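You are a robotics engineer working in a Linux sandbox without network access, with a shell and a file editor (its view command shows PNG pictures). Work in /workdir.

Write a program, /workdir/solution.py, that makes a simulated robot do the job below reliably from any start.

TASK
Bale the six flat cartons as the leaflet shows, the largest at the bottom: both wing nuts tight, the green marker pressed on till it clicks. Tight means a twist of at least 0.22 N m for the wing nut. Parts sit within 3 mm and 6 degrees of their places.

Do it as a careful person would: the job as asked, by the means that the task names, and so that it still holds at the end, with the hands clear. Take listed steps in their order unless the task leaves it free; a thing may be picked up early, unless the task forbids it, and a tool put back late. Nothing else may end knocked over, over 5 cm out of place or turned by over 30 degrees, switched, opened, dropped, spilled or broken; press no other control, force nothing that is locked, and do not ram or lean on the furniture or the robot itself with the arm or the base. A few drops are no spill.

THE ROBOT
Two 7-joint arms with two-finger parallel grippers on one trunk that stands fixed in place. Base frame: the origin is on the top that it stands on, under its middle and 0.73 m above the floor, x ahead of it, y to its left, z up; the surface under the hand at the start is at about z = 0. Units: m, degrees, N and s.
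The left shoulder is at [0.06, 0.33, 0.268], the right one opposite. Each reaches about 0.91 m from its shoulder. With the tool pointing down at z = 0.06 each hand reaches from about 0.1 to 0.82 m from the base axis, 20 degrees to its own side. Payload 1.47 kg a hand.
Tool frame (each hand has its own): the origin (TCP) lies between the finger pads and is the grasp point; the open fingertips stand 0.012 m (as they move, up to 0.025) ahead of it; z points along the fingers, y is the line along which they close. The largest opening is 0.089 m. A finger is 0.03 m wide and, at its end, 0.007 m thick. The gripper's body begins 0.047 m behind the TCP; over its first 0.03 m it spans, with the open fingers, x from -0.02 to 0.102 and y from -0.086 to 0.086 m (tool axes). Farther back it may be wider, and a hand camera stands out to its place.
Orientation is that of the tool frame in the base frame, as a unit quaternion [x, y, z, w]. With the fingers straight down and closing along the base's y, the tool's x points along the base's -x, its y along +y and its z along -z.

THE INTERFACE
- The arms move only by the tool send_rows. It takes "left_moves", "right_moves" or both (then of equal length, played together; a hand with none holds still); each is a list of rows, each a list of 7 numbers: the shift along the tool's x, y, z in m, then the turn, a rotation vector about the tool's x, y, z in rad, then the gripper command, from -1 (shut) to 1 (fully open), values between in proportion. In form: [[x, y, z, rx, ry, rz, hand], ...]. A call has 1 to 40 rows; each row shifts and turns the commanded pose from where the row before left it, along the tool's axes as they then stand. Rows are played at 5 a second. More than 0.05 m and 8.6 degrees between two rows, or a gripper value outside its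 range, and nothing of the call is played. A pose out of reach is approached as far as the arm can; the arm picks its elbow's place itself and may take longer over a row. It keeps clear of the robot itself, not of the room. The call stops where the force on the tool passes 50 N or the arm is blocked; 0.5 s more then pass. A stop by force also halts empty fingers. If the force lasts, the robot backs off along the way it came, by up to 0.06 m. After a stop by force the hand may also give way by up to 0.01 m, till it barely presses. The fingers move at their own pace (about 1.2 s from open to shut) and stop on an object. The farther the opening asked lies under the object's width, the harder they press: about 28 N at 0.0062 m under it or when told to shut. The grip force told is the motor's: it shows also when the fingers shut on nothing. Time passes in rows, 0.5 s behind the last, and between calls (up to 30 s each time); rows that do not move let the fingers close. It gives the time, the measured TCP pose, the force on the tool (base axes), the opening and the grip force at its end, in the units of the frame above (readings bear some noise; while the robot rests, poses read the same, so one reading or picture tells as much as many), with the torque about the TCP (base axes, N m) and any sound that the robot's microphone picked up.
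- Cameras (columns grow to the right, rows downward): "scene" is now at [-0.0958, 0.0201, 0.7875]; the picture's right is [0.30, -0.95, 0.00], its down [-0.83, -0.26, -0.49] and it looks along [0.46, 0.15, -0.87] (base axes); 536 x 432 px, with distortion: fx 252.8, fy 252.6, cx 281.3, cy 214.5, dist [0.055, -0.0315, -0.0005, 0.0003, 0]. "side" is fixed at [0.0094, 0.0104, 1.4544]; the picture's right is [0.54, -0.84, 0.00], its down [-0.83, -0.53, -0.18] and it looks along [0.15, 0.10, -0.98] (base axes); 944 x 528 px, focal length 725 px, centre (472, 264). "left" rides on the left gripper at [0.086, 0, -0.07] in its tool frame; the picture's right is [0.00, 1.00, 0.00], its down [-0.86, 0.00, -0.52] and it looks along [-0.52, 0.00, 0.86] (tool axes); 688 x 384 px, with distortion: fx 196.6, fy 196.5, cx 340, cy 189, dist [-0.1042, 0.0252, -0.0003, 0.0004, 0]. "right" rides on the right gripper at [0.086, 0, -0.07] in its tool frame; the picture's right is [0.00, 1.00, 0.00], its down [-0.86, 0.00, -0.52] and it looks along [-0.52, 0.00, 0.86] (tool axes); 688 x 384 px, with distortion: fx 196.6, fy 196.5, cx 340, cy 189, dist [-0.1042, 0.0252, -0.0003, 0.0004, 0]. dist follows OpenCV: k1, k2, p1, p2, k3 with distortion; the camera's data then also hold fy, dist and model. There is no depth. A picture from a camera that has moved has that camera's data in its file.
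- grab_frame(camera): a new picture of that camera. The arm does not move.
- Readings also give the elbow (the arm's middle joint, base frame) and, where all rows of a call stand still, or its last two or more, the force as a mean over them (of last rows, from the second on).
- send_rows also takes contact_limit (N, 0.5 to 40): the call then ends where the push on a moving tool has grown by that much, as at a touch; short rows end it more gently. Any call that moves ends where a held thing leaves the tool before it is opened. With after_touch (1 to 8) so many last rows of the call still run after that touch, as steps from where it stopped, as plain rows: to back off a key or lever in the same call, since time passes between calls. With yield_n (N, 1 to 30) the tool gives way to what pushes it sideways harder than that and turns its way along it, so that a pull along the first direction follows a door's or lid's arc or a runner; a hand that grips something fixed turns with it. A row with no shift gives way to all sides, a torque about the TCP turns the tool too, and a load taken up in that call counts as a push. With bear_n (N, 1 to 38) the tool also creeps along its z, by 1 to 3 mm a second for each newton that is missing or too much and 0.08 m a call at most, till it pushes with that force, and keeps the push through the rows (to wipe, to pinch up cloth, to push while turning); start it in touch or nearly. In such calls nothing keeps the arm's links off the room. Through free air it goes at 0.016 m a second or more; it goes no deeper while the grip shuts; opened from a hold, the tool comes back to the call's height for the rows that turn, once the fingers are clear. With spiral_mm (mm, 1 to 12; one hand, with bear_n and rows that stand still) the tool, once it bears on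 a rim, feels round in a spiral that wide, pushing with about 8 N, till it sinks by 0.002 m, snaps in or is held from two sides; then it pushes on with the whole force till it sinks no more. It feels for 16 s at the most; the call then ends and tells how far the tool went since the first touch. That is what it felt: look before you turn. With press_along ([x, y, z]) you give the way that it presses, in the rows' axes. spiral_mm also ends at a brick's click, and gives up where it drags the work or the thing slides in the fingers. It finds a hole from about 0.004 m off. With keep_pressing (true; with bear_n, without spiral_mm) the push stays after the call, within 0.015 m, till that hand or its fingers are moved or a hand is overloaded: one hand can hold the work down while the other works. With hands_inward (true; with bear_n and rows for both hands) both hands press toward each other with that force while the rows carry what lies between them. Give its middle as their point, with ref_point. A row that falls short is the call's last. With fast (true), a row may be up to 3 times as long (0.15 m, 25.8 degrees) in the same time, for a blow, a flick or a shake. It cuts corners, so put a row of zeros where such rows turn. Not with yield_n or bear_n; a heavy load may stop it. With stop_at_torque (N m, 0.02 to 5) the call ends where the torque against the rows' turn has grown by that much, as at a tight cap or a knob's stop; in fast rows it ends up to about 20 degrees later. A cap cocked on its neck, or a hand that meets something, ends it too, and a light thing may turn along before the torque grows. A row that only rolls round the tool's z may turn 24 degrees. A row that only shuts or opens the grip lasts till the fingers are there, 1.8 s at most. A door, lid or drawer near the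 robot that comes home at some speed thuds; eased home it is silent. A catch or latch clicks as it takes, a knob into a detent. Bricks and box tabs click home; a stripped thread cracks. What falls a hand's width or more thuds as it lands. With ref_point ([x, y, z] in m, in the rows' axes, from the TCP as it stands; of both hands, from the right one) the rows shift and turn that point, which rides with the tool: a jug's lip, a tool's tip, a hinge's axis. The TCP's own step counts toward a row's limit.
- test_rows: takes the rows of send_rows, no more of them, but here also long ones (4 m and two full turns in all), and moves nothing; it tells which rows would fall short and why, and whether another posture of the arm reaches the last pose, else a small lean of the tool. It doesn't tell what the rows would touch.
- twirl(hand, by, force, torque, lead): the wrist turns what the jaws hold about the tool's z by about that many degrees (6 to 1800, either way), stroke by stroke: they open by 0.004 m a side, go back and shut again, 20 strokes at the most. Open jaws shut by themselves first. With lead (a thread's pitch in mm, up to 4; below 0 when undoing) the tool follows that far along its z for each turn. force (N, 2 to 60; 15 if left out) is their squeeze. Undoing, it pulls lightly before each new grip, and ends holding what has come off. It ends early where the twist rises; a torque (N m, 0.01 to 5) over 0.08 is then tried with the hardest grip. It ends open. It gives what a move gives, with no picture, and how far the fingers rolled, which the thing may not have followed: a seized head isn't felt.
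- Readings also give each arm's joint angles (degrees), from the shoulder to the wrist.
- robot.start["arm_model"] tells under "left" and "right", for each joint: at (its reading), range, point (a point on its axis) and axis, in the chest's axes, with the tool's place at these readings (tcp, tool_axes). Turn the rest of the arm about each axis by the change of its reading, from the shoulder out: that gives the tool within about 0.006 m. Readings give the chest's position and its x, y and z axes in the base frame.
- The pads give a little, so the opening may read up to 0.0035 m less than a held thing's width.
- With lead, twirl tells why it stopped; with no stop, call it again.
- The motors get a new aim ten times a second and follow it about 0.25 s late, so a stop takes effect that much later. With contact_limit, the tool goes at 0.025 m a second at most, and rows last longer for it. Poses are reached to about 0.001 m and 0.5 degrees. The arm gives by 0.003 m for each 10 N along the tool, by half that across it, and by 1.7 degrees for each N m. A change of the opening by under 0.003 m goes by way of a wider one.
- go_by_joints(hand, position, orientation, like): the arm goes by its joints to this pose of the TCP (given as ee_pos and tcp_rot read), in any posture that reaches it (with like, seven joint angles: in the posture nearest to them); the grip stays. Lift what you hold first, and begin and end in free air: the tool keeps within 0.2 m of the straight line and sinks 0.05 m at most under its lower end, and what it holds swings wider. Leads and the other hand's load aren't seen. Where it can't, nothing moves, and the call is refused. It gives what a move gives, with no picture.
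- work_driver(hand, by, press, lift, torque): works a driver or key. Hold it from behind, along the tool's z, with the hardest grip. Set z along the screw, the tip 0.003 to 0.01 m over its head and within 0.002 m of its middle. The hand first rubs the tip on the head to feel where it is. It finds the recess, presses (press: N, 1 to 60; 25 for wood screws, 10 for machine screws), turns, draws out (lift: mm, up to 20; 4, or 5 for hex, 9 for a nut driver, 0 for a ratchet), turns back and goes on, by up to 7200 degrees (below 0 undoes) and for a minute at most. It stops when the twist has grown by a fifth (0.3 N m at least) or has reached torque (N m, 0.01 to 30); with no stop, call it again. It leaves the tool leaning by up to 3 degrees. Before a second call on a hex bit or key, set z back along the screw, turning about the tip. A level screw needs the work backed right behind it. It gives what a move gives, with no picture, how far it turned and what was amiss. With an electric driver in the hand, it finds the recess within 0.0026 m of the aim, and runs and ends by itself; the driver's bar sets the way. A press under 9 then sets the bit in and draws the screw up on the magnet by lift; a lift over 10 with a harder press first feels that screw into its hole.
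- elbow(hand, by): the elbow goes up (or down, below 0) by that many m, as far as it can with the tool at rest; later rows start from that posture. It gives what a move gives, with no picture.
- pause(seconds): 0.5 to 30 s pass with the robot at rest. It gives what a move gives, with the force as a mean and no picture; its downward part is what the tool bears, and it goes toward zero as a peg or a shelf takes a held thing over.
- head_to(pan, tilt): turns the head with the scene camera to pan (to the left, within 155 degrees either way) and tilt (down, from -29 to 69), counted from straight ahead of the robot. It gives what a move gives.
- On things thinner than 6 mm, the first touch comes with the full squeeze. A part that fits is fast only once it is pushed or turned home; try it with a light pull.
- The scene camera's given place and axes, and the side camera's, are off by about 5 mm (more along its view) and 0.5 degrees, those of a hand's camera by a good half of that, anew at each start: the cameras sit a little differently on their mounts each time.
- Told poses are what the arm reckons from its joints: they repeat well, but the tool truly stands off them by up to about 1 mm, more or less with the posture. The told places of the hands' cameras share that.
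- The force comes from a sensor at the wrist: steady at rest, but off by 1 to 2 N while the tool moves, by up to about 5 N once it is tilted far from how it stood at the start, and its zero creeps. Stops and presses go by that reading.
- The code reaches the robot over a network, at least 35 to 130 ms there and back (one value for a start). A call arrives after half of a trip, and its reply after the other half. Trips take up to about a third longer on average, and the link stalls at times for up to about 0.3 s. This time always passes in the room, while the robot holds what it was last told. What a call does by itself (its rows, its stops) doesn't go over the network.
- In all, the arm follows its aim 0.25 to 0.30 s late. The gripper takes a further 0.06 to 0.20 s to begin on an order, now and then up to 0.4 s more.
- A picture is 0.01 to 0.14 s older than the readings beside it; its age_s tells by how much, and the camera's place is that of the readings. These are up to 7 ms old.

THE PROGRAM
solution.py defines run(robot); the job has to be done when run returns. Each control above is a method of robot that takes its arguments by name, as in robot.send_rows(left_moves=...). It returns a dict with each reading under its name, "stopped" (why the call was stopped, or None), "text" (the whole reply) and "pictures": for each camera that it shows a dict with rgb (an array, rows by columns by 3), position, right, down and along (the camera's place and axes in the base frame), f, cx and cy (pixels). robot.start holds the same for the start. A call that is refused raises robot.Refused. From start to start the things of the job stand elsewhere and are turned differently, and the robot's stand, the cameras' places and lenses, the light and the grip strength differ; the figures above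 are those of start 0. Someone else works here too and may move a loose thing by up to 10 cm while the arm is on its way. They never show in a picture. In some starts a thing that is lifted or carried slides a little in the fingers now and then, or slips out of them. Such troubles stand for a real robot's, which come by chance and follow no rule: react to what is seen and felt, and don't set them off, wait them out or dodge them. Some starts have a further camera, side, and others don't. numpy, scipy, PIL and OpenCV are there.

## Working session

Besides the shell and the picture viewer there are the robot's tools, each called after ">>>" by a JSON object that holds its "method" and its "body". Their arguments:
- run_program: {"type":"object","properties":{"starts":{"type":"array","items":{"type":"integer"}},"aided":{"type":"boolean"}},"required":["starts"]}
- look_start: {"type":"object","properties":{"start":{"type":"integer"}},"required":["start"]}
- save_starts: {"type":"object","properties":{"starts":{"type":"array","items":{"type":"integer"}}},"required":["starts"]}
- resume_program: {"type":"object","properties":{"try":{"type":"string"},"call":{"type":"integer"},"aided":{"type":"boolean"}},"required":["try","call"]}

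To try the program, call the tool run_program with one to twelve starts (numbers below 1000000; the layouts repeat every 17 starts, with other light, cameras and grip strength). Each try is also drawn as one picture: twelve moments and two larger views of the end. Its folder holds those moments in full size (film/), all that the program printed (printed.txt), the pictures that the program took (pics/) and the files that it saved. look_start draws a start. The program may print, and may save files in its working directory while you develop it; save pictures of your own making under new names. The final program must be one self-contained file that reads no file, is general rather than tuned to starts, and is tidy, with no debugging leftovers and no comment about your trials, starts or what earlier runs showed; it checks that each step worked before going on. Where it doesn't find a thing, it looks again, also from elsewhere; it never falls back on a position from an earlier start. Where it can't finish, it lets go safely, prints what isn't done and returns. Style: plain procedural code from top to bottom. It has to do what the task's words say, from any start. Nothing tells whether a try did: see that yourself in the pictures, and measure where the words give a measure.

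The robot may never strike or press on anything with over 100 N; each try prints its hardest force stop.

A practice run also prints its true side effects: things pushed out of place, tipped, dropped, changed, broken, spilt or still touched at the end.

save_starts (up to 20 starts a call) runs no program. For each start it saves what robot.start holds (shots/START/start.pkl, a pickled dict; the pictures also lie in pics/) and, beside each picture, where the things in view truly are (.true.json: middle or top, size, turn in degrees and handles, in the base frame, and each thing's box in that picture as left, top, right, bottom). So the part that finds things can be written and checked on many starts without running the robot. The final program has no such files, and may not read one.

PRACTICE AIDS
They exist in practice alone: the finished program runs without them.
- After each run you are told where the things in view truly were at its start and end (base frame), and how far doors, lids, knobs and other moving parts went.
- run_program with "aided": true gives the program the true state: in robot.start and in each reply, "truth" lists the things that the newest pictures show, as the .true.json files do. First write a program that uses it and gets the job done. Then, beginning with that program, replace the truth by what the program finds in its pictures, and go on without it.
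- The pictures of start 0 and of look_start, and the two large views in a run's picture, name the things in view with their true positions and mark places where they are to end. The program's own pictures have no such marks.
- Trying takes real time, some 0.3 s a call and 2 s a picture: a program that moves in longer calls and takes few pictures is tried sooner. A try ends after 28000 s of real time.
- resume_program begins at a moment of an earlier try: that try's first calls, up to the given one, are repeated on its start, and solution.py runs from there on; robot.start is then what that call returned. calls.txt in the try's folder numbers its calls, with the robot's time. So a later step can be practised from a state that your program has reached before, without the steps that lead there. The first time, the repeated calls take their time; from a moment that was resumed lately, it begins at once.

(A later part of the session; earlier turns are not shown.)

View /workdir/retries_sheet.png

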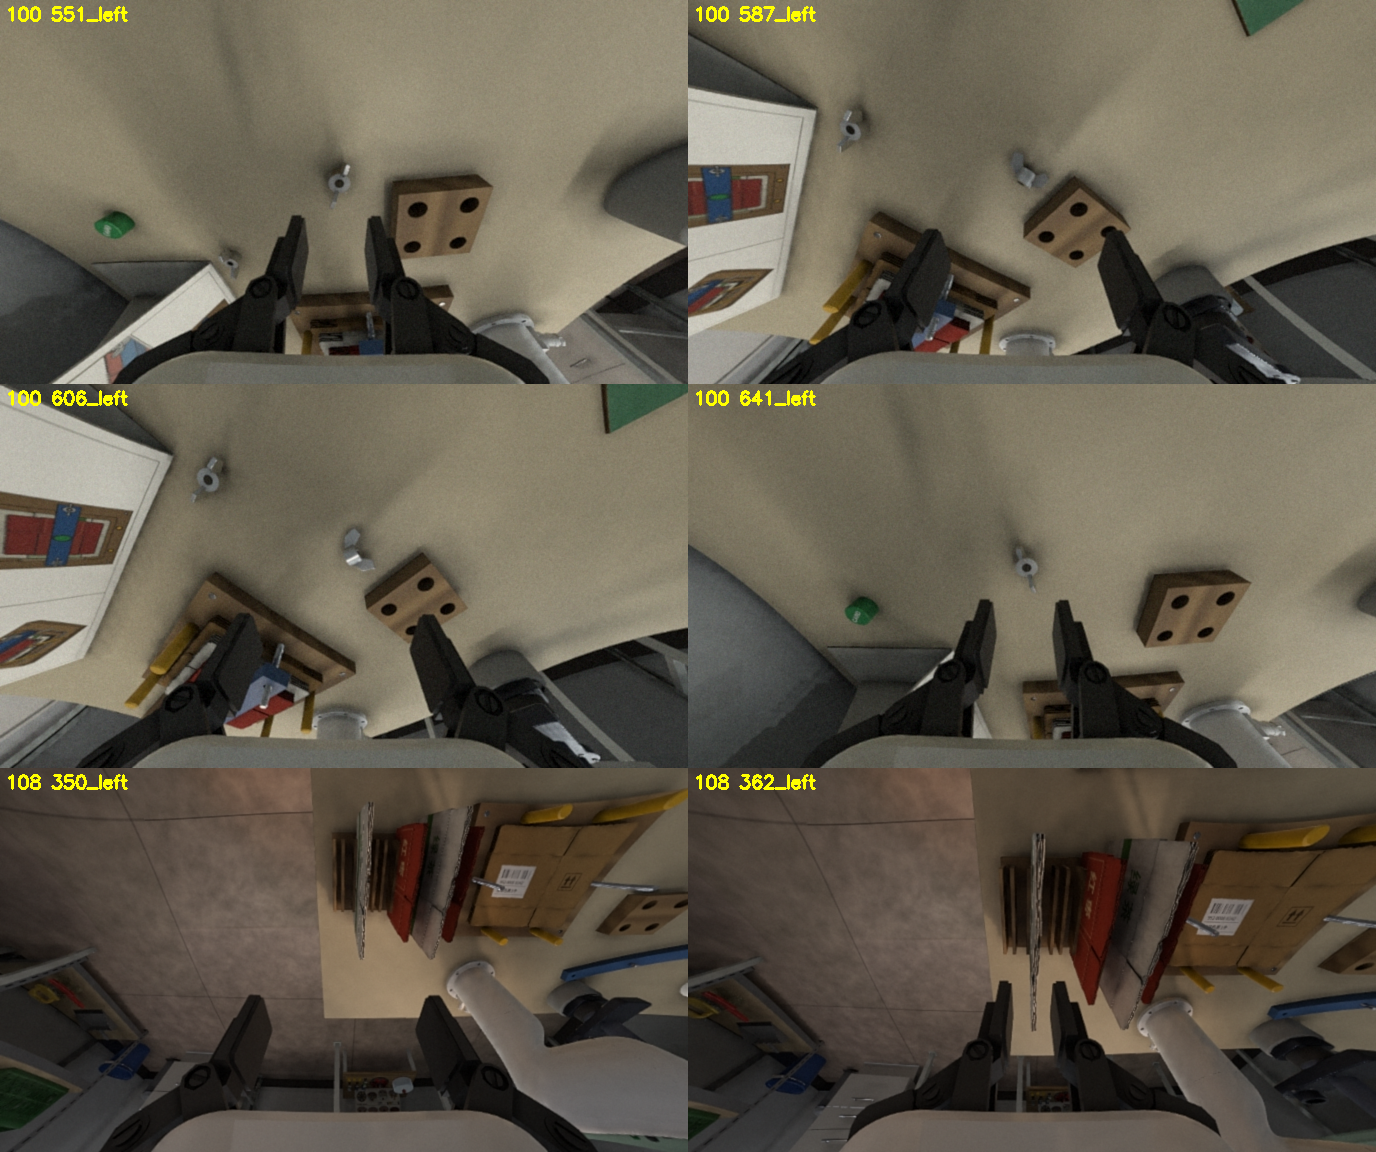

